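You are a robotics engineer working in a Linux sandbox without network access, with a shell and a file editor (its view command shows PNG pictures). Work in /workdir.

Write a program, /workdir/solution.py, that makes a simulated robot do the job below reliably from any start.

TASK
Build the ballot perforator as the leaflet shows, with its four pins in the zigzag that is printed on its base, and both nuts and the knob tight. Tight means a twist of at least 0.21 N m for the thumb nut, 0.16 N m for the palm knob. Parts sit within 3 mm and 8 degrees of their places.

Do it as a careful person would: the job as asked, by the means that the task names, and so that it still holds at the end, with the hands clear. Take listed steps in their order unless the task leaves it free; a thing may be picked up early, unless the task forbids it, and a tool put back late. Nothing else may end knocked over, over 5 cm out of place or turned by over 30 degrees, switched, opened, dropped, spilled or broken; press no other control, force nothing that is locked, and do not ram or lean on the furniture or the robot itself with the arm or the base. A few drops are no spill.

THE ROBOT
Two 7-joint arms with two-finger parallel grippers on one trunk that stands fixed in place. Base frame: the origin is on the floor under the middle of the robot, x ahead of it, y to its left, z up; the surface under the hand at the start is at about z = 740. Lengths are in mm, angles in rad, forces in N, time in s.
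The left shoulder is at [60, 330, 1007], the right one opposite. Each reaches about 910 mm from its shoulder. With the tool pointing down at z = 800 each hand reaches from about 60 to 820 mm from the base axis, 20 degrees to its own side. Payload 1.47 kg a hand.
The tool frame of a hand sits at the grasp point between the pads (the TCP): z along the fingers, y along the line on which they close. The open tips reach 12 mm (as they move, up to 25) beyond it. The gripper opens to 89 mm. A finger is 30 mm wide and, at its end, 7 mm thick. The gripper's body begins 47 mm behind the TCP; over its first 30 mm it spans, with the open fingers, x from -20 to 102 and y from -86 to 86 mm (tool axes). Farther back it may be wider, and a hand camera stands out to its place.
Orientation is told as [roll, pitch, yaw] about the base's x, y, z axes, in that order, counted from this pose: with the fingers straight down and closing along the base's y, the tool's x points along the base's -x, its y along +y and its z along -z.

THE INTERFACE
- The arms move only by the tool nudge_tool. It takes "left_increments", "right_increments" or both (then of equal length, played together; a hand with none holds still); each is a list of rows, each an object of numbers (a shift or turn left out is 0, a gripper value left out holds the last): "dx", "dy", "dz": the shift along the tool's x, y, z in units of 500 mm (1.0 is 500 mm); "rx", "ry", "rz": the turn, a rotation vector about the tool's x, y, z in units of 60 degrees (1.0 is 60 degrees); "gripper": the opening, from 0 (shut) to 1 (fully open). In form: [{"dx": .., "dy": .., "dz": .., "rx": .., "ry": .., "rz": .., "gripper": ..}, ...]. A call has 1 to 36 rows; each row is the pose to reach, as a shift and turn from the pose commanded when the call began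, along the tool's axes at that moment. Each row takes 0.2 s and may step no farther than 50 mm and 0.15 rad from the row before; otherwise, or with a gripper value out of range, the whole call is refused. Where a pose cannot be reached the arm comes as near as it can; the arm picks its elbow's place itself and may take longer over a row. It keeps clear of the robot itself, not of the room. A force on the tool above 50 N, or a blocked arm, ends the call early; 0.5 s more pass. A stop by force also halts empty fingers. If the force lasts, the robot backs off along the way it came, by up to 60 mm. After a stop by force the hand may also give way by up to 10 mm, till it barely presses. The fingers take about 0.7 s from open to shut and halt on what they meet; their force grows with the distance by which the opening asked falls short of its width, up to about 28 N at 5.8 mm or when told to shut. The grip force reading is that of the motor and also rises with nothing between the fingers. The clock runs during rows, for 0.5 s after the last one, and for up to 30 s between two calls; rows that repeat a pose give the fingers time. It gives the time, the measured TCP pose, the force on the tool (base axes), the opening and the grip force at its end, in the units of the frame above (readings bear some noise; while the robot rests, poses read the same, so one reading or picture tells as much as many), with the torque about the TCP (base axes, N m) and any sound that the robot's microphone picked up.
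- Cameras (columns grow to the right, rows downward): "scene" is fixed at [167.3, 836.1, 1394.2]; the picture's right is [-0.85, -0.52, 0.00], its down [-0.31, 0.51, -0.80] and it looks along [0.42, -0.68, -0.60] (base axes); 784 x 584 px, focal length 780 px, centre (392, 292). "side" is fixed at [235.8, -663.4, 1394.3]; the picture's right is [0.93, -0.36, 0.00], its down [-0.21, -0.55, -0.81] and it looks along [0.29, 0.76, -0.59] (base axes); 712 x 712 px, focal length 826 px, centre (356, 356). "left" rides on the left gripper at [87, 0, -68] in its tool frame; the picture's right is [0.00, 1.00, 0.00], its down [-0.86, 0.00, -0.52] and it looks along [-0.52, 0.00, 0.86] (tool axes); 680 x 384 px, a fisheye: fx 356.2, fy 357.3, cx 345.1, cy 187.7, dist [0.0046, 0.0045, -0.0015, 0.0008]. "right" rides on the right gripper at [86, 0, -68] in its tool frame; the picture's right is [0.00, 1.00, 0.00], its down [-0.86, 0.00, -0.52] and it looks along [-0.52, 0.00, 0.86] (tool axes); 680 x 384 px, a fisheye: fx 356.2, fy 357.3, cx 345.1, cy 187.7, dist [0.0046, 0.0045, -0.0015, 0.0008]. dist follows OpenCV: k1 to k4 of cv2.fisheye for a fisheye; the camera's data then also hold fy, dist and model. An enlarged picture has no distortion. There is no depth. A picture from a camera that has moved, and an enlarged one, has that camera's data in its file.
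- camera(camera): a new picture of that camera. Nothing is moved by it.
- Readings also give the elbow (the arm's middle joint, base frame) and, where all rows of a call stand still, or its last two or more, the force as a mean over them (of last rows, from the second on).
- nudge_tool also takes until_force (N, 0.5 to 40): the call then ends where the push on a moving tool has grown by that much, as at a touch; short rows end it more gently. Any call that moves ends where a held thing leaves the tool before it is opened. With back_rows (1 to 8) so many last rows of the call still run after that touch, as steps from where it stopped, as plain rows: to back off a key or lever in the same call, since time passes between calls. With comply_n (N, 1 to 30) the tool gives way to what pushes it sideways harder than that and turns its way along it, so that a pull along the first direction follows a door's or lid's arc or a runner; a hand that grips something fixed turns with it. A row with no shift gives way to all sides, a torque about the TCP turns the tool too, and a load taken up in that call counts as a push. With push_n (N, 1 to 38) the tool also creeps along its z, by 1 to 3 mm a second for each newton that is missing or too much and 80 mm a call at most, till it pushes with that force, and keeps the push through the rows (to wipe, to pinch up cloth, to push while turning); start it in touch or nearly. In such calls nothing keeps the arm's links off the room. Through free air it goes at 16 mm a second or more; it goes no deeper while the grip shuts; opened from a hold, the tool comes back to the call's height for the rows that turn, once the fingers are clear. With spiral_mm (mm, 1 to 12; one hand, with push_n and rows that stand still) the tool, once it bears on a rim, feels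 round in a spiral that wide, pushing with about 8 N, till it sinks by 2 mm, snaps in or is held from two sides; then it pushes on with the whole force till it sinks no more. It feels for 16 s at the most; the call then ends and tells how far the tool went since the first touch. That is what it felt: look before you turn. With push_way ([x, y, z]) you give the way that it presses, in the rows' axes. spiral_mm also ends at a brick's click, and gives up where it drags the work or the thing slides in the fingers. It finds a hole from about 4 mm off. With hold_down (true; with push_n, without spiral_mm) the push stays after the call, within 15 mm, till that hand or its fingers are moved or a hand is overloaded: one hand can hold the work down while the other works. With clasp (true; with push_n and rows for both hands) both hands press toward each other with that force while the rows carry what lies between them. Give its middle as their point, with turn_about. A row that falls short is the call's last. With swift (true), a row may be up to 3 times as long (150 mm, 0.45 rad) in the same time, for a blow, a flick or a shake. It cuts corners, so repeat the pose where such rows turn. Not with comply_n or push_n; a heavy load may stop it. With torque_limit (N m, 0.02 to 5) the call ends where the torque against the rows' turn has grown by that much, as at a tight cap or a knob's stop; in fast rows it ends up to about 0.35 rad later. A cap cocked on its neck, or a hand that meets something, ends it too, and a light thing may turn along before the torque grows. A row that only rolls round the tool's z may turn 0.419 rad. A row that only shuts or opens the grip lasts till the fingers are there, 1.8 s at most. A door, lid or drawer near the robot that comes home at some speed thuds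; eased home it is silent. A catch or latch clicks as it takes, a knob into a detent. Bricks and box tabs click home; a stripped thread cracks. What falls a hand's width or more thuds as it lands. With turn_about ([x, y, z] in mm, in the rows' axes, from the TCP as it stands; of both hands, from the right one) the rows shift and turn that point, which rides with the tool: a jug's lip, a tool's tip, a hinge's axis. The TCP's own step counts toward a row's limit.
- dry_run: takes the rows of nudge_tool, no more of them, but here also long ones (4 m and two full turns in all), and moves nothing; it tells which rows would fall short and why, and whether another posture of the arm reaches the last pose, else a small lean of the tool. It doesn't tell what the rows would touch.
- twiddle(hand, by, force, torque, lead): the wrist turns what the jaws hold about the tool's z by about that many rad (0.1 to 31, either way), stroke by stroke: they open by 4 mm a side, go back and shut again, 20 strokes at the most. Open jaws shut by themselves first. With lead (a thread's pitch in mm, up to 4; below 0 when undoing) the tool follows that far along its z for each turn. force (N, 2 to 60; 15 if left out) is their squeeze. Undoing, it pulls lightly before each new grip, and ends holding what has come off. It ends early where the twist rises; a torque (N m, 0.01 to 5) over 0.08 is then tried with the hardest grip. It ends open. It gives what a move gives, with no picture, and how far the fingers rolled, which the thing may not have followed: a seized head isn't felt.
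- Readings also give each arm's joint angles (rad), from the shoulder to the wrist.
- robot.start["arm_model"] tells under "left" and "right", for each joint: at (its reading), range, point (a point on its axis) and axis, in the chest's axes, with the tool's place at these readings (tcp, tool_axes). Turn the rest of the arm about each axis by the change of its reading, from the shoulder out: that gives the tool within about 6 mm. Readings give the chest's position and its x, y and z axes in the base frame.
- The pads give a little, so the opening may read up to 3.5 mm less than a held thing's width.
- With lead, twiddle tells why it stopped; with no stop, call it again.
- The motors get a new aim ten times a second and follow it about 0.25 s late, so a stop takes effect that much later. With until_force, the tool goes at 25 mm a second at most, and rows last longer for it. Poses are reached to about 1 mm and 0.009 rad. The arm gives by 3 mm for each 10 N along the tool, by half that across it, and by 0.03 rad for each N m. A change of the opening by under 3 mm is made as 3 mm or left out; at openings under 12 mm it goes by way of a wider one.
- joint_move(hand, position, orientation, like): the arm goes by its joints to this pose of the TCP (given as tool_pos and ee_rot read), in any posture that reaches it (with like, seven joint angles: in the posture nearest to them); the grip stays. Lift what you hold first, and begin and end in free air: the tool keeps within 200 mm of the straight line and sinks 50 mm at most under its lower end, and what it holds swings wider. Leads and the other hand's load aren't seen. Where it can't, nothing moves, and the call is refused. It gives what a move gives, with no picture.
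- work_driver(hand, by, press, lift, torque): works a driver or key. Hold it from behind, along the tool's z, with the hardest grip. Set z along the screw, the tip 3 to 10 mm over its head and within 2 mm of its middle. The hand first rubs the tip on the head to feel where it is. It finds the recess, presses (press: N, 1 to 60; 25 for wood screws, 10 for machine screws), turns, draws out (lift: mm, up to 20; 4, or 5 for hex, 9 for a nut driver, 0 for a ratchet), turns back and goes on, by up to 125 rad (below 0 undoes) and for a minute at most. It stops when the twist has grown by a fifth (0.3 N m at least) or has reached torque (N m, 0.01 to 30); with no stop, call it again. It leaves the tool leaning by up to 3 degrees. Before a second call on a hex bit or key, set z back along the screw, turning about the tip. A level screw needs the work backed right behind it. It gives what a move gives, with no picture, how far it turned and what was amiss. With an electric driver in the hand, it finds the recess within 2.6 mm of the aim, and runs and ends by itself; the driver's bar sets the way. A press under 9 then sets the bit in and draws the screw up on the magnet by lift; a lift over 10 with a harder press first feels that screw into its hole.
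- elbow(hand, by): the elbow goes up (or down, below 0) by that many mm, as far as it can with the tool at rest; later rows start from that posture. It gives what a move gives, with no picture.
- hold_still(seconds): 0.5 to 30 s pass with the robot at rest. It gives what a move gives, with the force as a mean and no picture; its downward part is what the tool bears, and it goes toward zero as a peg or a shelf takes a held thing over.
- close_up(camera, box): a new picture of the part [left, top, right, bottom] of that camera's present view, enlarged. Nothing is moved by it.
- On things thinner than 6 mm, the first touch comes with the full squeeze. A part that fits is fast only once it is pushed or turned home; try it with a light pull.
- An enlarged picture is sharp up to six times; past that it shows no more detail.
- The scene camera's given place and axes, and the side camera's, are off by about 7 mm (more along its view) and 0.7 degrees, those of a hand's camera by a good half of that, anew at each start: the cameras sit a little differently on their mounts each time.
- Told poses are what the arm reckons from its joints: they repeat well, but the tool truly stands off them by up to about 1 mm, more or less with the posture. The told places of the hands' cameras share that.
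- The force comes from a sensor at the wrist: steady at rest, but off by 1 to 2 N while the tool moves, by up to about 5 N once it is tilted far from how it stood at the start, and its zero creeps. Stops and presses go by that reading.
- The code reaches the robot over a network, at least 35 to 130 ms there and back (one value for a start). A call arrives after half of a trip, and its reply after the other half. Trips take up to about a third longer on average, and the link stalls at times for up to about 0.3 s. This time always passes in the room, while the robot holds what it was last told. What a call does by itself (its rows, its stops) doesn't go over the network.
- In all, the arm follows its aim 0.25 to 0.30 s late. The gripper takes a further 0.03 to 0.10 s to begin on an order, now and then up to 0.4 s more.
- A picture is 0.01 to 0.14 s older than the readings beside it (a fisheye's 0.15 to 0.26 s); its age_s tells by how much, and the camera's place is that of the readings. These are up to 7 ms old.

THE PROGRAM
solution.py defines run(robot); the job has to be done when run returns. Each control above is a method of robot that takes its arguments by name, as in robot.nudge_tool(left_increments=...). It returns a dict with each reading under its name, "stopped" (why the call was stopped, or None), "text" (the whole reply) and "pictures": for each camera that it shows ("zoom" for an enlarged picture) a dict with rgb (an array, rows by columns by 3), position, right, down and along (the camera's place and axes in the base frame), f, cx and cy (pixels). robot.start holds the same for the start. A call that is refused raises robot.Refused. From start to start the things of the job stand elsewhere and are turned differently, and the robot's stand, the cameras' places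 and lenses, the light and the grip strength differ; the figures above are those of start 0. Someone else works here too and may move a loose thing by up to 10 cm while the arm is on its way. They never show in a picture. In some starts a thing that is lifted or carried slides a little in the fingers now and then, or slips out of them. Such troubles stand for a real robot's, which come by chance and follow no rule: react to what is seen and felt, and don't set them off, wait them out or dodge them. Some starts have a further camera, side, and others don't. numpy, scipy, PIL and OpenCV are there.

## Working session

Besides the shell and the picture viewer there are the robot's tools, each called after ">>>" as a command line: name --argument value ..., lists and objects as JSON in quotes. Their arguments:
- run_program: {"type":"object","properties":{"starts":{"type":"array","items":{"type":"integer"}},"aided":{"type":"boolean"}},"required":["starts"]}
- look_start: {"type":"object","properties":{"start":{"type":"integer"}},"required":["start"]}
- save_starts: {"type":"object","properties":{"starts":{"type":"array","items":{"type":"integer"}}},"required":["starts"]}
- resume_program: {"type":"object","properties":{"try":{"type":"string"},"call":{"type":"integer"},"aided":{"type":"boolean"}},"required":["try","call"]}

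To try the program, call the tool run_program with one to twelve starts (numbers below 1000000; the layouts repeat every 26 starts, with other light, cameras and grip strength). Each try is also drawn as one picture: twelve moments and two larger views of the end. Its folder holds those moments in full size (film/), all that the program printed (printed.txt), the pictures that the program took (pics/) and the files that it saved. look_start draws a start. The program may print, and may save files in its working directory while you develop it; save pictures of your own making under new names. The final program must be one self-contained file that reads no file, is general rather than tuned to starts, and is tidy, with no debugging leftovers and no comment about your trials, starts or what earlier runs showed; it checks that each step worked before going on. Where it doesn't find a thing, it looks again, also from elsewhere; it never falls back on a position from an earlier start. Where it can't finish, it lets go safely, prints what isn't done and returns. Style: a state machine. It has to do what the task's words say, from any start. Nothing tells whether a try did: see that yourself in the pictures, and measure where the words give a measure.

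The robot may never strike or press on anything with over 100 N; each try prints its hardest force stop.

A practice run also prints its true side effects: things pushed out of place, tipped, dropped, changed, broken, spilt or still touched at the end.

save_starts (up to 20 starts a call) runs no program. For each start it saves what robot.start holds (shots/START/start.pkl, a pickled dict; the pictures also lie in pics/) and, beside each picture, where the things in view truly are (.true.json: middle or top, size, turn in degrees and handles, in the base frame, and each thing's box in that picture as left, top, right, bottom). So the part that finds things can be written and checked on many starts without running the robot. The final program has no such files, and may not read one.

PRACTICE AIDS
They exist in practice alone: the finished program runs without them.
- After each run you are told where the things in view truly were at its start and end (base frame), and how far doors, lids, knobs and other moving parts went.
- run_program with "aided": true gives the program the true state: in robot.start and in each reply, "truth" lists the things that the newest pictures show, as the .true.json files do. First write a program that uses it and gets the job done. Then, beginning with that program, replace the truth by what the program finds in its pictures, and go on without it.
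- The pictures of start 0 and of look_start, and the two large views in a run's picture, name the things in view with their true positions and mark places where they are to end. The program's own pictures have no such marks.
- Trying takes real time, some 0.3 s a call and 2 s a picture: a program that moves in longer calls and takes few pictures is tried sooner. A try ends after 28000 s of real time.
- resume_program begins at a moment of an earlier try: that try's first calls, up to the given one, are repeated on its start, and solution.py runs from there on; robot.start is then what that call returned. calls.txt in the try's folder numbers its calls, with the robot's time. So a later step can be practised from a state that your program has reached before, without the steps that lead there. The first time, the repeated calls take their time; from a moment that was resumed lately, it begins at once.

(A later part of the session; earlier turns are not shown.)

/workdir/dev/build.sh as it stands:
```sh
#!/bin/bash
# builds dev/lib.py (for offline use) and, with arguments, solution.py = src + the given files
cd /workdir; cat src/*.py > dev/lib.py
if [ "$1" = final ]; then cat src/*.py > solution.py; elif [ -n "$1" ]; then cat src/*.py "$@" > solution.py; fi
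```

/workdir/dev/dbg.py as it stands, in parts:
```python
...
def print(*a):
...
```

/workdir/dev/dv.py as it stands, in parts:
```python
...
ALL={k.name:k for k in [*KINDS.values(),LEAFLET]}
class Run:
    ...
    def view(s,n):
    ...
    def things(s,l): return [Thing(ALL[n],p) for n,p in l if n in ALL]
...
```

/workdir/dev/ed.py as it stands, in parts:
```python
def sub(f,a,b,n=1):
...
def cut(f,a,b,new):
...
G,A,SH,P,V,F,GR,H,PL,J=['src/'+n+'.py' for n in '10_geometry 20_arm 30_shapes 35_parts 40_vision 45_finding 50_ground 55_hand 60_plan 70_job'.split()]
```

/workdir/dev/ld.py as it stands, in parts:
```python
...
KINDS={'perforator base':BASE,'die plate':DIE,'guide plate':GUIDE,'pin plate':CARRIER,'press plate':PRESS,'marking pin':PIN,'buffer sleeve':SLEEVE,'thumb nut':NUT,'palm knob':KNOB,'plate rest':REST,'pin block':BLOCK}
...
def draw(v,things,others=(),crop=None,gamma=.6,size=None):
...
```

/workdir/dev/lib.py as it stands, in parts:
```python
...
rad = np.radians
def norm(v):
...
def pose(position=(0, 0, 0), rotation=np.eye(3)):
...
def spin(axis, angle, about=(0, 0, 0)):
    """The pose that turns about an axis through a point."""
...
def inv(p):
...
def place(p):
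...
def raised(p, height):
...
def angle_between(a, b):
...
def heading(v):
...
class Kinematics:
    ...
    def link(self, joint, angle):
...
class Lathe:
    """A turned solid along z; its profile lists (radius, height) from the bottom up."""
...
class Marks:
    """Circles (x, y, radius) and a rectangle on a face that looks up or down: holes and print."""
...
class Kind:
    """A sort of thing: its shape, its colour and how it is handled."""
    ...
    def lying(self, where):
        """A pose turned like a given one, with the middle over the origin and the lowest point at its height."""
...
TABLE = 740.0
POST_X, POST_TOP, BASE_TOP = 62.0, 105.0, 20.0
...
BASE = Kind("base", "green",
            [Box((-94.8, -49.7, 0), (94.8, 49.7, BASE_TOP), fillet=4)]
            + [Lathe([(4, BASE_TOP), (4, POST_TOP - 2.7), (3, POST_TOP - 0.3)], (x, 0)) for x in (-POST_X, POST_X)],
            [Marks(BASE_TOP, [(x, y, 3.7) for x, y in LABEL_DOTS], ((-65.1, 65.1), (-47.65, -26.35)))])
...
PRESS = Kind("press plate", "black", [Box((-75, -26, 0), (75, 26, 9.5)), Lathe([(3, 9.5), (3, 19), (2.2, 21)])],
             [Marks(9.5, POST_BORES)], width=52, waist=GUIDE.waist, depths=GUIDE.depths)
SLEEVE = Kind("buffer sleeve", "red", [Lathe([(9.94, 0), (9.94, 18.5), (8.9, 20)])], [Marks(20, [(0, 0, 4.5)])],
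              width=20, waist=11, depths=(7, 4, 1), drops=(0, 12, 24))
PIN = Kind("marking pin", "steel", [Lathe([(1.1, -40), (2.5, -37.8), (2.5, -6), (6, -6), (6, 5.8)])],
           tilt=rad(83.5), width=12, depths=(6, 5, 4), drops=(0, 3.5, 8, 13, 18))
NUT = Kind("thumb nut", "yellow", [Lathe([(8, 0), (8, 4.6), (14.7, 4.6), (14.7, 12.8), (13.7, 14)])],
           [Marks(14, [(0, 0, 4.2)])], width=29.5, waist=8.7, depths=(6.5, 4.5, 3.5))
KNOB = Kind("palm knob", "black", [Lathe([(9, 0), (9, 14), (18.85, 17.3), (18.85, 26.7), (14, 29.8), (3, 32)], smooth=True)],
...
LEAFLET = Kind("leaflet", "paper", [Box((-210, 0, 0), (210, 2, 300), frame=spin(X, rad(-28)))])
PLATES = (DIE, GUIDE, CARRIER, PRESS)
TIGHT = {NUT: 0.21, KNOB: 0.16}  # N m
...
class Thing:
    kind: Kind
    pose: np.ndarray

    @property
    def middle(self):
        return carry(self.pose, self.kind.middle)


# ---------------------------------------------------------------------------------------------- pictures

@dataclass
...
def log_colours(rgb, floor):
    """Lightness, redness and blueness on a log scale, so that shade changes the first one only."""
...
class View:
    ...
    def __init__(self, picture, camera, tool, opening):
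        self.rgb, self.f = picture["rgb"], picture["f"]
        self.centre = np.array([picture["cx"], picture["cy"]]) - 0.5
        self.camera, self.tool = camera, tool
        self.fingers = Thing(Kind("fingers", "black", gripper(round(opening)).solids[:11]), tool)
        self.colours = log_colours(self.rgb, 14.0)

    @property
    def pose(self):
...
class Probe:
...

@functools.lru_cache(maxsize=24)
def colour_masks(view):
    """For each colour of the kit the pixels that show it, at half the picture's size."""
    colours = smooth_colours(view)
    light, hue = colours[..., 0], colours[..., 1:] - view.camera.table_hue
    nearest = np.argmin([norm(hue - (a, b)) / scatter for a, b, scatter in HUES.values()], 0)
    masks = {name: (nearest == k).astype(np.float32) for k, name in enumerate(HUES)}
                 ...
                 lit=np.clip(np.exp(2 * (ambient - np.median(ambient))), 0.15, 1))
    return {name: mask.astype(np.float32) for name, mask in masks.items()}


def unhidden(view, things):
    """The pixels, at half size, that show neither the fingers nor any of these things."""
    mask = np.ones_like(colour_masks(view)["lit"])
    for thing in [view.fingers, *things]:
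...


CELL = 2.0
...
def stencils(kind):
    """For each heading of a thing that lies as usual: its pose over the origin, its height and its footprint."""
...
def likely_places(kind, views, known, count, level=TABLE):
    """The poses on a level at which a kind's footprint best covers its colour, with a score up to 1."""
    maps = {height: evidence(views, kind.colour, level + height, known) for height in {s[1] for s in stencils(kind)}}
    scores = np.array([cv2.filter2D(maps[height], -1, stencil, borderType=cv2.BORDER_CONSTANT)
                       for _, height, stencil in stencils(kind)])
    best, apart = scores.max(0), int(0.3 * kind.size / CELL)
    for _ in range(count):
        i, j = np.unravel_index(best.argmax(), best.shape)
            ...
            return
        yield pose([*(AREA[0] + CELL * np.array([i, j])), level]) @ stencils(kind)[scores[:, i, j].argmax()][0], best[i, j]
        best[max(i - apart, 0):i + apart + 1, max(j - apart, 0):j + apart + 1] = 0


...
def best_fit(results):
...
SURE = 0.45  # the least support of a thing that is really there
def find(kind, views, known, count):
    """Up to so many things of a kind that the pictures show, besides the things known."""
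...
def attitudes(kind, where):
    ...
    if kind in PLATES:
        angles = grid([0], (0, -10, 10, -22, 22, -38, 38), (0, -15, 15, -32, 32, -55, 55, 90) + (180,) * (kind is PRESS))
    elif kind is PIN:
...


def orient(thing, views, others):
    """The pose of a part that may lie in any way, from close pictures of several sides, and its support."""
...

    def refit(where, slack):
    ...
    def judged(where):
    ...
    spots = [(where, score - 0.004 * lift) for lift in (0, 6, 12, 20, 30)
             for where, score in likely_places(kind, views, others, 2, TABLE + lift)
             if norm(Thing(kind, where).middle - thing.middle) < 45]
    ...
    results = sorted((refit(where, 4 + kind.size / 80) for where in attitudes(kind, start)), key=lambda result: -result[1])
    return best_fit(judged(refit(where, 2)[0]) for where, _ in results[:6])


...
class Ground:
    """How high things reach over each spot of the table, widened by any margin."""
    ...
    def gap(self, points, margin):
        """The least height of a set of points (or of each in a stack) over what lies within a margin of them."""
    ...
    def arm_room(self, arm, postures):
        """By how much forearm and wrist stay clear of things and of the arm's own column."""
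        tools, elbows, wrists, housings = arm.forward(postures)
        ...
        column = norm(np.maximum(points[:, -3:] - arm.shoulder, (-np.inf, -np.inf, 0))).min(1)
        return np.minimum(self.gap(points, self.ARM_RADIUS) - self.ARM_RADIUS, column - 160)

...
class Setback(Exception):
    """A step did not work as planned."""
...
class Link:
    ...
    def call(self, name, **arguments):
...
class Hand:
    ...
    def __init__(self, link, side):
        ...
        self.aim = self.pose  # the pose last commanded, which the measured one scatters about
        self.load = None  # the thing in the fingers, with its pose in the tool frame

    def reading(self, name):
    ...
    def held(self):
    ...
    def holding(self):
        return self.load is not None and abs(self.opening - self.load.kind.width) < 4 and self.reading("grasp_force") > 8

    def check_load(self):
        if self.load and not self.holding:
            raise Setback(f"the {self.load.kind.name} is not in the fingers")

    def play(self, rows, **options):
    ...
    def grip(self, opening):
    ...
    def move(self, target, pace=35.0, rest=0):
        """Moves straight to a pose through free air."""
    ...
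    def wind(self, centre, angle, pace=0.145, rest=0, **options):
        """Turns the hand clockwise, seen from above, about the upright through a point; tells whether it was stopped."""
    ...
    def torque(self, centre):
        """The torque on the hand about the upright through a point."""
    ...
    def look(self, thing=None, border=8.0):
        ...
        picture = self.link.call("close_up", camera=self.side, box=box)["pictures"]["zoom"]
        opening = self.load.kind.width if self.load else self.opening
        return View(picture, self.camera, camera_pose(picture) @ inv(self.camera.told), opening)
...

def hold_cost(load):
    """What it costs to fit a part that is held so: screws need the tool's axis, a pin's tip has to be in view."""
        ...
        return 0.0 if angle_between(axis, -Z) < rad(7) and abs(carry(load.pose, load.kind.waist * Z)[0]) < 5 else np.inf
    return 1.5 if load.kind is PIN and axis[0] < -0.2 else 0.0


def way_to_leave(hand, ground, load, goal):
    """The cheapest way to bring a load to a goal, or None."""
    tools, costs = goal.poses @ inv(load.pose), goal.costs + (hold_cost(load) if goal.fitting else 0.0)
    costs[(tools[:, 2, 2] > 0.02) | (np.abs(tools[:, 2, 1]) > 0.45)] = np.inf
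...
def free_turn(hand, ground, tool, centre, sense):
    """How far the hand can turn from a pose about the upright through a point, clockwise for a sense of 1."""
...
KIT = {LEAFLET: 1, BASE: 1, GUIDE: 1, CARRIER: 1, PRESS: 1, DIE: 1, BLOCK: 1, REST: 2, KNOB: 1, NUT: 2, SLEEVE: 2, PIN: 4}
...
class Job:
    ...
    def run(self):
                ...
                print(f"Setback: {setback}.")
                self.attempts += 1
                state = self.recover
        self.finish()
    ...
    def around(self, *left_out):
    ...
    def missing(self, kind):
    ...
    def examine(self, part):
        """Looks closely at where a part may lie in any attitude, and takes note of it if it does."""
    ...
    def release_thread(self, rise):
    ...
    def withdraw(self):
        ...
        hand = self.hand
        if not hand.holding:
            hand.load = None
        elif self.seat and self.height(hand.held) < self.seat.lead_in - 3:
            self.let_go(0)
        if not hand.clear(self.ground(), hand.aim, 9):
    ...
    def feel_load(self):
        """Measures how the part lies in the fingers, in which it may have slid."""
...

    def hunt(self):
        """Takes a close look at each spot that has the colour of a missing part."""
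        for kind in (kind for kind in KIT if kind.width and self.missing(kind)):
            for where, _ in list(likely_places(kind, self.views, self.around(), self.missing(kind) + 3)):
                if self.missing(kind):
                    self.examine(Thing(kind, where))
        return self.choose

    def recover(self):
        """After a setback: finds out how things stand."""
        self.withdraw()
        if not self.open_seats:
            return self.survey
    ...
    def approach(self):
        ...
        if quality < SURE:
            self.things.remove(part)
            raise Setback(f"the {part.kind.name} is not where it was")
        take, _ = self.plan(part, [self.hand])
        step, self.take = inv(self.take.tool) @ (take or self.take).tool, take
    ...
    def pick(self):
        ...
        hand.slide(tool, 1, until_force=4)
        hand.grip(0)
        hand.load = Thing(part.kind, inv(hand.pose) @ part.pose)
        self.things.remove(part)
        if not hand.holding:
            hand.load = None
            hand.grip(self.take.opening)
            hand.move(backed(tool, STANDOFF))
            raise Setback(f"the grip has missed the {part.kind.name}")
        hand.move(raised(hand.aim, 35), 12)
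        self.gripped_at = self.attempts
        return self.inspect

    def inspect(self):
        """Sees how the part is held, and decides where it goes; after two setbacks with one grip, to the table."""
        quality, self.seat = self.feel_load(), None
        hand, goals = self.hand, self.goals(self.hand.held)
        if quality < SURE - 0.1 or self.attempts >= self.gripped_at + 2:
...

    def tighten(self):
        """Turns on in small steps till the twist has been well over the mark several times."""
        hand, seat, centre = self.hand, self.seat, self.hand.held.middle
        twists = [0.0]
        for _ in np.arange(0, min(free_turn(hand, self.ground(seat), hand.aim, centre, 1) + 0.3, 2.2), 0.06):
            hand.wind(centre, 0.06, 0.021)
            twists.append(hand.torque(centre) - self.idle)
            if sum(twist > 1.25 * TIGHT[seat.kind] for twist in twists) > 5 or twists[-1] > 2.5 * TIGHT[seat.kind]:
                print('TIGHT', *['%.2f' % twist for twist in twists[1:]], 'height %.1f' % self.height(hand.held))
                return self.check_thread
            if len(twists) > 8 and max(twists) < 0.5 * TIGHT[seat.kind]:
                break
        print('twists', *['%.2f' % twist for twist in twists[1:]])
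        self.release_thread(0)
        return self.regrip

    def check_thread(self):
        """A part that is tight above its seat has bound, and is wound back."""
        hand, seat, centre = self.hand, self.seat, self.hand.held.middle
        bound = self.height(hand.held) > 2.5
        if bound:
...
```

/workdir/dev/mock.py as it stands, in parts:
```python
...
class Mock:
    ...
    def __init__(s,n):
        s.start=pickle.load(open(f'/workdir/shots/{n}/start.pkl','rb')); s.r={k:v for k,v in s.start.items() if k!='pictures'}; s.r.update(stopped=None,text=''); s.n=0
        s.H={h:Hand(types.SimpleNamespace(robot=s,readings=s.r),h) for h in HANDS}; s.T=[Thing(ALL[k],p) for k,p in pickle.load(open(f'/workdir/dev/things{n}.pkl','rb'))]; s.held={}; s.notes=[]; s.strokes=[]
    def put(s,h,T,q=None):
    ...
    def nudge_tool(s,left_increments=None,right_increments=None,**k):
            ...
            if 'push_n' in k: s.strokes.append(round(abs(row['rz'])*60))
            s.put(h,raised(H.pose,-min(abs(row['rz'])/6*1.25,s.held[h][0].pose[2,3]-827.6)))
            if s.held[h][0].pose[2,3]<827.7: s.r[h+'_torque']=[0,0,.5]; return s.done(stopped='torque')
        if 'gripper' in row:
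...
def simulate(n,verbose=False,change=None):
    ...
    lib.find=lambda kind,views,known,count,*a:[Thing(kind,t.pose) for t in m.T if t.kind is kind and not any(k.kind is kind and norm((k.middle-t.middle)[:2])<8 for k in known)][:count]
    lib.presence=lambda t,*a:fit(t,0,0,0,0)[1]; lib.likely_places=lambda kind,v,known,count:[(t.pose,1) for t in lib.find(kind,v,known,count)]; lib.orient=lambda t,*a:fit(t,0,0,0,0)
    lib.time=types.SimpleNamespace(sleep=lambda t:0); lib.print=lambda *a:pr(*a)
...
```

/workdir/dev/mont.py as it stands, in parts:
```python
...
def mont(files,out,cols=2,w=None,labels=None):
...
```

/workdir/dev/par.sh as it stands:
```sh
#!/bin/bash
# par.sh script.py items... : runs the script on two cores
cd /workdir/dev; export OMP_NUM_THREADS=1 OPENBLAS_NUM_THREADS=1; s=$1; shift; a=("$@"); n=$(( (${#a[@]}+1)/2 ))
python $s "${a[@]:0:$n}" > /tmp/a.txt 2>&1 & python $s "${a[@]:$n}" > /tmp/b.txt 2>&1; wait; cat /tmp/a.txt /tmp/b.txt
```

```bash
cd /workdir/dev && cat > /tmp/e1.py <<'E'
from ed import *
# parts
sub(P,'''SLEEVE = Kind("buffer sleeve", "red", [Lathe([(9.94, 0), (9.94, 18.5), (8.9, 20)])], [Marks(20, [(0, 0, 4.5)])],
              width=20, waist=11, depths=(7, 4, 1), drops=(0, 12, 24))''',
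'''SLEEVE = Kind("buffer sleeve", "red", [Lathe([(8.9, 0), (9.94, 1.5), (9.94, 18.5), (8.9, 20)])],
              [Marks(20, [(0, 0, 4.5)]), Marks(0, [(0, 0, 4.5)], facing=-1)],
              width=20, waist=11, depths=(7, 4, 1), drops=(0, 12, 24))''')
sub(P,'[Marks(14, [(0, 0, 4.2)])], width','[Marks(14, [(0, 0, 4.2)]), Marks(0, [(0, 0, 4.2)], facing=-1)], width')
# vision: memory
sub(V,'''        self.colours = log_colours(self.rgb, 14.0)

''','''
    @property
    @functools.lru_cache(maxsize=5)
    def colours(self):
        return log_colours(self.rgb, 14.0)

''')
sub(F,'@functools.lru_cache(maxsize=24)','@functools.lru_cache(maxsize=18)')
sub(F,'return {name: mask.astype(np.float32) for name, mask in masks.items()}','return {name: mask.astype(np.float16) for name, mask in masks.items()}')
sub(F,'mask = np.ones_like(colour_masks(view)["lit"])','mask = np.ones(colour_masks(view)["lit"].shape, np.float32)')
sub(F,'''    scores = np.array([cv2.filter2D(maps[height], -1, stencil, borderType=cv2.BORDER_CONSTANT)
                       for _, height, stencil in stencils(kind)])
    best, apart = scores.max(0), int(0.3 * kind.size / CELL)
''','''    best, which, apart = -1, 0, int(0.3 * kind.size / CELL)
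    for k, (_, height, stencil) in enumerate(stencils(kind)):
        scores = cv2.filter2D(maps[height], -1, stencil, borderType=cv2.BORDER_CONSTANT)
        best, which = np.maximum(best, scores), np.where(scores > best, k, which)
''')
sub(F,'stencils(kind)[scores[:, i, j].argmax()][0]','stencils(kind)[which[i, j]][0]')
sub(F,'(0, -15, 15, -32, 32, -55, 55, 90) + (180,) * (kind is PRESS))','(0, -15, 15, -32, 32, -55, 55, 90))')
sub(F,'''def orient(thing, views, others):''','''def lookalikes(kind, things):
    return [thing for thing in things if thing.kind.colour in (kind.colour, LEAFLET.colour)]


def orient(thing, views, others):''')
sub(F,'likely_places(kind, views, others, 2, TABLE + lift)','likely_places(kind, views, lookalikes(kind, others) if lift > 15 else others, 2, TABLE + lift)')
sub(F,'''    return best_fit(judged(refit(where, 2)[0]) for where, _ in results[:6])
''','''    where, quality = best_fit(judged(refit(where, 2)[0]) for where, _ in results[:6])
    if kind is SLEEVE and where[:3, 2] @ (Z - X / 2) < 0:  # its ends are alike, so the nearer one counts as its top
        where = where @ spin(X, np.pi, kind.middle)
    return where, quality
''')
# ground
sub(GR,'''stay clear of things and of the arm's own column."""''','''stay clear of things, of the arm's own column and of the other arm's."""''')
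sub(GR,'''        return np.minimum(self.gap(points, self.ARM_RADIUS) - self.ARM_RADIUS, column - 160)''',
'''        neighbour = norm(points[..., :2] - arm.shoulder[:2] * (1, -1)).min(1)
        return np.min([self.gap(points, self.ARM_RADIUS) - self.ARM_RADIUS, column - 160, neighbour - 205], 0)''')
# plan
sub(PL,'''    return 1.5 if load.kind is PIN and axis[0] < -0.2 else 0.0
''','''    if load.kind is PIN:
        sight = angle_between(axis, place(hand.camera.mount) - place(load.pose))
        return np.inf if sight < rad(15) else 1.5 * (axis[0] < -0.2 or sight < rad(22))
    return 0.0
''')
sub(PL,'def hold_cost(load):','def hold_cost(hand, load):')
sub(PL,'(hold_cost(load) if','(hold_cost(hand, load) if')
# hand
sub(H,'''        self.load = None  # the thing in the fingers, with its pose in the tool frame
''','''        self.load, self.span = None, 0.0  # the thing in the fingers, with its pose in the tool frame, and its width there
''')
sub(H,'''        return self.load is not None and abs(self.opening - self.load.kind.width) < 4 and self.reading("grasp_force") > 8

    def check_load(self):
        if self.load and not self.holding:
            raise Setback(f"the {self.load.kind.name} is not in the fingers")
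''','''        return abs(self.opening - self.span) < 4 and self.opening > 2 and self.reading("grasp_force") > 8

    def check_load(self):
        if self.load and not self.holding:
            self.link.call("hold_still", seconds=1.0)  # a part that only slides eases the grip for a moment
            if not self.holding:
                raise Setback(f"the {self.load.kind.name} has slipped")

    def seize(self, part):
        """Shuts the fingers on a part, and opens them again if they do not find its width; tells whether they did."""
        opening, self.span = self.opening, part.kind.width
        self.grip(0)
        if self.holding:
            self.load = Thing(part.kind, inv(self.pose) @ part.pose)
        else:
            self.grip(opening)
        return bool(self.load)
''')
sub(H,'opening = self.load.kind.width if self.load else self.opening','opening = self.span if self.load else self.opening')
# job
sub(J,'''                self.attempts += 1
                state = self.recover''','''                self.attempts += 0.5 if isinstance(setback, Refusal) else 1
                state = self.recover''')
sub(J,'''        if not hand.holding:
            hand.load = None
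        elif self.seat and self.height(hand.held) < self.seat.lead_in - 3:
''','''        if hand.load and not hand.holding:  # it is gone, or has shifted so far that it has to be laid down
            hand.span, self.gripped_at = hand.opening, -np.inf
            if not hand.holding:
                hand.load = None
                hand.grip(PIN.width)
        if hand.load and self.seat and self.height(hand.held) < self.seat.lead_in - 3:
''')
sub(J,'''        hand.grip(0)
        hand.load = Thing(part.kind, inv(hand.pose) @ part.pose)
        self.things.remove(part)
        if not hand.holding:
            hand.load = None
            hand.grip(self.take.opening)
''','''        self.things.remove(part)
        if not hand.seize(part):
''')
sub(J,'''        hand.move(raised(hand.aim, 35), 12)
        self.gripped_at = self.attempts
''','''        self.gripped_at = self.attempts
        hand.move(raised(hand.aim, 35), 12)
''')
sub(J,'''        hand.grip(0)
        hand.load = Thing(kind, inv(hand.aim) @ part.pose)
        hand.check_load()
        return self.screw''','''        if not hand.seize(part):
            hand.move(raised(hand.aim, 40))
            raise Setback(f"the grip has missed the {kind.name}")
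        hand.load.pose = inv(hand.aim) @ part.pose
        return self.screw''')
sub(J,'''        self.feel_load()
        self.idle''','''        if self.feel_load() < SURE - 0.1:
            raise Setback(f"the {kind.name} has shifted in the fingers")
        self.idle''')
cut(J,'    def tighten(self):','    def check_thread(self):','''    def tighten(self):
        """Turns on in small steps till the twist has been over the mark several times, or a few times and the fingers slip."""
        hand, centre, ground = self.hand, self.hand.held.middle, self.ground(self.seat)
        mark, twists = TIGHT[self.seat.kind], [0.0]
        if self.seat.kind is NUT:  # its twist grows over a long way
            print('FAST', hand.wind(centre, min(free_turn(hand, ground, hand.aim, centre, 1) / 2 + 0.1, 1.6), torque_limit=1.7 * mark))
        for _ in np.arange(0, min(free_turn(hand, ground, hand.aim, centre, 1) + 0.2, 2.2), 0.06):
            hand.wind(centre, 0.06, 0.021)
            twists.append(hand.torque(centre) - self.idle)
            slipping = twists[-1] < max(twists) - 0.15
            if sum(twist > 1.12 * mark for twist in twists) >= (3 if slipping else 6) or twists[-1] > 2.5 * mark:
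                print('TIGHT', *['%.2f' % twist for twist in twists[1:]], 'height %.1f' % self.height(hand.held))
                return self.check_thread
            if len(twists) > 9 and max(twists) < 0.5 * mark:
                break
        print('twists', *['%.2f' % twist for twist in twists[1:]])
        self.release_thread(0)
        return self.regrip

''')
cut(J,'    def hunt(self):','    def recover(self):','''    def hunt(self):
        """Takes a close look at each spot that has the colour of a missing part; in the end also on top of other things."""
        for kind in (kind for kind in KIT if kind.width and self.missing(kind)):
            places = list(likely_places(kind, self.views, self.around(), self.missing(kind) + 3))
            if self.attempts >= 3 and kind is self.open_seats[0].kind:
                places += likely_places(kind, self.views, lookalikes(kind, self.around()), 4, TABLE + BASE_TOP)
            for where, _ in places:
                if self.missing(kind):
                    self.examine(Thing(kind, where))
        return self.choose

''')
E
cat ed.py; cp /tmp/e1.py e1.py; python e1.py; cd ..; dev/build.sh; cat dev/t_find.py | head -30; sed -n 1,40p dev/dv.py
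```

```text
def sub(f,a,b,n=1):
    f='/workdir/'+f; s=open(f).read(); assert a in s,(f,a); open(f,'w').write(s.replace(a,b) if n==0 else s.replace(a,b,n))
def cut(f,a,b,new):
    f='/workdir/'+f; s=open(f).read(); i=s.index(a); j=s.index(b,i) if b else len(s); open(f,'w').write(s[:i]+new+s[j:])
G,A,SH,P,V,F,GR,H,PL,J=['src/'+n+'.py' for n in '10_geometry 20_arm 30_shapes 35_parts 40_vision 45_finding 50_ground 55_hand 60_plan 70_job'.split()]
from ld import *; import time
for s in map(int,sys.argv[1:]):
    V=calviews(s,'survey'); TT=pickle.load(open(f'/workdir/runs/007_start{s}/truth.pkl','rb')); t0=time.time()
    for h in HANDS:
        vs=[v for v in V if v.hand==h]; vs[0].camera.table_hue=table_hue(vs)
    known=[]; line=[]
    for k,n in ((LEAFLET,1),(BASE,1),(GUIDE,1),(CARRIER,1),(PRESS,1),(DIE,1),(BLOCK,1),(REST,2),(KNOB,1),(NUT,2),(SLEEVE,2),(PIN,4)):
        DEBUG.clear(); F=find(k,V,known,n); known+=F; line.append(k.name[:5]+':')
        for d in DEBUG:
            f=[f for f in F if np.allclose(place(f.pose),d[3])]
            if not f: line.append('(%.2f/%.2f)'%d[1:3]); continue
            f=f[0]; c=f.middle if k is not LEAFLET else carry(f.pose,[0,96,133]); t=min([t for t in TT if KINDS.get(t['name'],LEAFLET) is k],key=lambda t:norm(c-t['centre'])); e=norm(c-t['centre']); dt=np.degrees(np.arccos(min(1,f.pose[2,2])))-t['tilt']
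            line.append('%.2f/%.2f'%d[1:3]+(' !%.0fmm,%.0fd'%(e,dt) if e>3.5 or abs(dt)>3 else ''))
        if len(F)<n: line.append('MISSING')
    print(s,'%.0fs'%(time.time()-t0),*line,flush=True); pickle.dump([(t.kind.name,t.pose) for t in known],open(f'things{s}.pkl','wb'))
"""offline helpers for runs made with dev/dbg.py;  CLI: dv.py run n1 n2 ... -> v/a.png with fit overlays"""
from ld import *
ALL={k.name:k for k in [*KINDS.values(),LEAFLET]}
class Run:
    def __init__(s,run):
        s.dir=sorted(glob.glob(f'/workdir/runs/{run}' if '_' in str(run) else f'/workdir/runs/*_start{run}'))[-1]; s.d=pickle.load(open(s.dir+'/dbg.pkl','rb')); s.cams={h:Camera(*c) for h,c in s.d['cams'].items()}; s.fits=s.d['fits']
    def view(s,n):
        z=dict(s.d['views'][n],rgb=cv2.imread(f'{s.dir}/my{n:04d}.jpg')[:,:,::-1].copy()); return View(z,s.cams[z['hand']],z['tool'],z['w'])
    def things(s,l): return [Thing(ALL[n],p) for n,p in l if n in ALL]
    def pic(s,n,crop=False):
        v=s.view(n); F=[f for f in s.fits if f['n']==n]
        if not F: return draw(v,[])
        best={}
        for f in sorted(F,key=lambda f:f['q']): best[f['kind']]=f
        T=[Thing(ALL[f['kind']],f['pose']) for f in best.values()]
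        return draw(v,T,s.things(F[-1]['others']),crop=T[0] if crop else None)
if __name__=='__main__':
    r=Run(sys.argv[1]); N=[min(r.d["views"],key=lambda k:abs(k-int(a))) for a in sys.argv[2:]]; c=min(len(N),4 if len(N)>6 else 3)
    mont([r.pic(n) for n in N],'/workdir/v/a.png',c,min(600,1500//c),[str(n) for n in N])
```

```bash
cd /workdir && cat runs/02*/log.txt runs/01[5-9]*/log.txt 2>/dev/null | grep -B1 -E "^#[0-9]+ insert" | grep fit | awk '{k=$3" "$4; q=$6; if(!(k in m)||q<m[k])m[k]=q; n[k]++} END{for(k in m)print k,m[k],n[k]}' | tr '\n' ';'; cd dev; cat > t_mem.py <<'E'
from dv import *; import resource,time
for name in sys.argv[1:]:
    r=Run(name); N=sorted(n for n,v in r.d['views'].items() if not v['close'])[:15]; V=[r.view(n) for n in N]; T=[]; t0=time.time()
    for k in KIT: T+=find(k,V,T,KIT[k])
    F=r.things(r.d['first'])
    print(name,len(T),'%.0fs'%(time.time()-t0),resource.getrusage(0).ru_maxrss//1024,'MB','max diff %.1f'%max(min(norm(t.middle-f.middle) for f in F if f.kind is t.kind) for t in T))
E
OMP_NUM_THREADS=1 python t_mem.py 021_start20 021_start22; grep -n "HUNT" ../runs/021_start{17,20,21,22}/log.txt | awk -F: '{print substr($1,18,2),$3}' | cut -c1-90 | head -14
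```

```text
palm knob 0.74 5;die plate 0.82 6;buffer sleeve 0.79 12;pin plate 0.85 6;press plate 0.83 4;thumb nut 0.80 7;marking pin 0.67 23;guide plate 0.85 6;021_start20 18 26s 253 MB max diff 2.3
021_start22 18 22s 285 MB max diff 2.2
17 #274 HUNT marking pin 0.70 [449.73  61.83 745.84] tilt 83
17 #326 HUNT marking pin 0.65 [ 783.58 -208.76  744.45] tilt 83
17 #598 HUNT press plate 0.82 [ 689.41 -221.37  744.96] tilt 175
17 #610 HUNT press plate 0.82 [ 689.27 -221.41  744.94] tilt 175
17 #667 HUNT press plate 0.81 [ 683.11 -200.92  746.15] tilt 174
17 #679 HUNT press plate 0.82 [ 682.95 -201.07  745.96] tilt 174
17 #735 HUNT press plate 0.80 [ 691.51 -208.15  745.37] tilt 172
17 #747 HUNT press plate 0.77 [ 691.54 -208.18  745.33] tilt 171
17 #804 HUNT press plate 0.83 [ 709.02 -199.46  738.45] tilt 180
17 #816 HUNT press plate 0.84 [ 709.34 -199.54  738.59] tilt 179
17 #873 HUNT press plate 0.85 [ 714.31 -196.23  738.43] tilt 180
17 #885 HUNT press plate 0.85 [ 714.26 -196.4   738.77] tilt 180
17 #943 HUNT press plate 0.86 [ 724.4  -221.84  738.73] tilt 180
17 #955 HUNT press plate 0.86 [ 724.17 -221.86  738.42] tilt 180
```

```bash
cd /workdir/dev; cat > t_or.py <<'E'
"""t_or.py RUN:N ... : orient offline on the three pictures that end at call N"""
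from dv import *; import time
np.set_printoptions(precision=1,suppress=True)
pics=[]
for a in sys.argv[1:]:
    name,n=a.split(':'); n=int(n); r=Run(name); N=sorted(k for k in r.d['views'] if k<=n)[-3:]; V=[r.view(k) for k in N]
    f=max((f for f in r.fits if f['n']==N[-1]),key=lambda f:f['q']); O=r.things(f['others']); k=ALL[f['kind']]; t0=time.time()
    t=Thing(k,f['pose']); t=Thing(k,pose((*t.middle[:2],740))@k.lying(spin(Z,heading(f['pose'][:3,2 if k is PIN else 0]))@spin(Y,k.tilt)))
    w,q=orient(t,V,O); t=Thing(k,w); tr=[u for m,u in r.d['truth'] if m==N[-1] and KINDS.get(u['name']) is k]
    print(a,k.name,'%.2f'%q,t.middle,'tilt %.0f'%np.degrees(np.arccos(w[2,2])),[u['centre'] for u in tr if norm(t.middle-u['centre'])<30],'%.0fs'%(time.time()-t0)); pics.append(draw(V[0],[t],O,crop=t))
mont(pics,'/workdir/v/a.png',min(4,len(pics)),330,sys.argv[1:])
E
grep HUNT ../runs/021_start2[012]/log.txt | awk -F'[: ]' '{print substr($1,9,11)":"substr($2,2)}' | tr '\n' ' ' > /tmp/l; OMP_NUM_THREADS=1 python t_or.py 021_start17:598 021_start17:804 $(cat /tmp/l)
```

```text
021_start17:598 press plate 0.80 [ 689.6 -222.3  756.3] tilt 5 [[690.0, -222.0, 757.0]] 17s
021_start17:804 press plate 0.82 [ 709.1 -199.4  750. ] tilt 0 [[709.0, -199.0, 750.0]] 17s
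021_start20:187 buffer sleeve 0.79 [440.1 249.9 749.9] tilt 90 [[440.0, 250.0, 750.0]] 14s
021_start20:225 buffer sleeve 0.86 [ 397.6 -213.3  749.7] tilt 0 [[397.0, -213.0, 750.0]] 14s
021_start20:329 buffer sleeve 0.78 [482.5 512.8 749.7] tilt 89 [[482.0, 513.0, 750.0]] 15s
021_start20:445 marking pin 0.71 [496.3 238.8 744.5] tilt 84 [[496.0, 239.0, 745.0]] 8s
021_start21:136 guide plate 0.85 [367.1 458.7 744.6] tilt 0 [[367.0, 459.0, 745.0]] 17s
021_start21:226 buffer sleeve 0.82 [636.7 288.9 750. ] tilt 0 [] 16s
021_start21:282 buffer sleeve 0.81 [450.3 216.3 749.6] tilt 90 [[450.0, 216.0, 750.0]] 16s
021_start21:877 palm knob 0.76 [ 817.4 -188.3  756.4] tilt 3 [[817.0, -189.0, 756.0]] 12s
021_start22:253 pin plate 0.87 [ 378.8 -159.   743.7] tilt 0 [[378.0, -159.0, 744.0]] 18s
```

```bash
cd /workdir && dev/par.sh mock.py 0 1 2 3 4 5 6 7 8 9 10 11 | cut -c1-220; dev/build.sh dev/dbg.py && python -c "import ast;ast.parse(open('solution.py').read())" && echo built
```

```text
0 filled 11 calls 1034 72s relays ['nut0>0', 'nut0>0'] strokes 162   
1 filled 8 calls 388 36s relays ['pin82>83'] strokes 0  {'Setback: no marking pin is to be seen.'} e "/workdir/dev/lib.py", line 1655, in hunt
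    places += likely_places(kind, self.views, lookalikes(kind, self.around()), 4, TABLE + BASE_TOP)
              ~~~~~~~~~~~~~^^^^^^^^^^^^^^^^^^^^^^^^^^^^^^^^^^^^^^^^^^^^^^^^^^^^^^^^^^^^^^^^^^^^^^^^
TypeError: simulate.<locals>.<lambda>() takes 4 positional arguments but 5 were given

2 filled 11 calls 1057 71s relays ['pin82>83', 'nut0>0', 'nut0>0'] strokes 162   
3 filled 11 calls 1105 79s relays ['pin83>83', 'nut0>0'] strokes 162 [' pin [831. -67.] 7.0']  
4 filled 12 calls 1161 56s relays ['nut0>0'] strokes 162   
5 filled 11 calls 1064 61s relays ['pin82>83', 'nut0>0'] strokes 162   
6 filled 11 calls 1035 65s relays ['nut0>0'] strokes 132   
7 filled 4 calls 353 82s relays [] strokes 0 ['late [ 791. -135.] 13.1', 'late [719. -97.] 11.3', 'late [705. -89.] 11.2']  e "/workdir/dev/lib.py", line 1655, in hunt
    places += likely_places(kind, self.views, lookalikes(kind, self.around()), 4, TABLE + BASE_TOP)
              ~~~~~~~~~~~~~^^^^^^^^^^^^^^^^^^^^^^^^^^^^^^^^^^^^^^^^^^^^^^^^^^^^^^^^^^^^^^^^^^^^^^^^
TypeError: simulate.<locals>.<lambda>() takes 4 positional arguments but 5 were given

8 filled 11 calls 1060 74s relays ['pin83>83', 'nut0>0', 'nut0>0'] strokes 162   
9 filled 11 calls 1051 65s relays ['pin82>83', 'nut0>0'] strokes 162   
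10 filled 11 calls 1222 120s relays ['pin83>83', 'pin83>83', 'pin83>83', 'nut0>0', 'nut0>0'] strokes 162 ['late [597. 429.] 1.3', 'late [828. 478.] 4.1']  
11 filled 12 calls 1193 70s relays ['pin83>83', 'nut0>0'] strokes 162   
built
```

```bash
cd /workdir/dev && python - <<'E'
from ed import *
M='dev/mock.py'
sub(M,'lambda kind,v,known,count:','lambda kind,v,known,count,level=0:')
sub(M,'''            s.put(h,raised(H.pose,-min(abs(row['rz'])/6*1.25,s.held[h][0].pose[2,3]-827.6)))
            if s.held[h][0].pose[2,3]<827.7:''','''            z=[b for b in s.T if b.kind is BASE][0].pose[2,3]+87.6; s.put(h,raised(H.pose,-min(abs(row['rz'])/6*1.25*3,s.held[h][0].pose[2,3]-z)))
            if s.held[h][0].pose[2,3]<z+.1:''')
E
OMP_NUM_THREADS=1 V=1 python mock.py 0 | cut -c1-1500 | tail -c 900; cat > t_top.py <<'E'
"""top view height map of the mock layouts"""
from ld import *
ALL={k.name:k for k in [*KINDS.values(),LEAFLET]}; P=[]
for n in sys.argv[1:]:
    T=[Thing(ALL[k],p) for k,p in pickle.load(open(f'things{n}.pkl','rb'))]; m=Ground(T).maps[1][75:-75,75:-75]
    im=cv2.applyColorMap((np.clip((m-740)/40,0,1)**.6*255).astype(np.uint8),cv2.COLORMAP_TURBO)[::-1,::-1,::-1].copy()
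    for t in T:
        if t.kind in PLATES: cv2.putText(im,t.kind.name[:3],(int((710-t.middle[1])/2)-12,int((1020-t.middle[0])/2)+4),0,.5,(255,255,255),1)
    P.append(im)
cv2.imwrite('/workdir/v/a.png',np.hstack(P)[:,:,::-1])
E
python t_top.py 7 10
```

```text
T True | twists 0.50 0.50 0.50 0.50 | seen 0.80 [ 3.33  3.01 -0.4 ] | twist 0.50 angle 4.2 height -0.4 | FAST True | twists 0.50 0.50 0.50 0.50 | seen 0.80 [ 3.39  3.09 -0.4 ] | twist 0.50 angle 4.2 height -0.4 | FAST True | twists 0.50 0.50 0.50 0.50 | seen 0.80 [ 3.46  3.16 -0.4 ] | twist 0.50 angle 4.2 height -0.4 | FAST True | twists 0.50 0.50 0.50 0.50 | seen 0.80 [ 3.53  3.21 -0.4 ] | twist 0.50 angle 4.2 height -0.4 | FAST True | twists 0.50 0.50 0.50 0.50 | seen 0.80 [ 3.61  3.26 -0.4 ] | twist 0.50 angle 4.2 height -0.4 | FAST True | twists 0.50 0.50 0.50 0.50 | seen 0.80 [ 3.67  3.35 -0.4 ] | twist 0.50 angle 4.2 height -0.4 | FAST True | twists 0.50 0.50 0.50 0.50 | seen 0.80 [ 3.75  3.4  -0.4 ] | twist 0.50 angle 4.2 height -0.4 | Not done: thumb nut not tightened, thumb nut not fitted, palm knob not fitted.
0 filled 11 calls 1045 68s relays ['nut0>0', 'nut0>0'] strokes 6   
```

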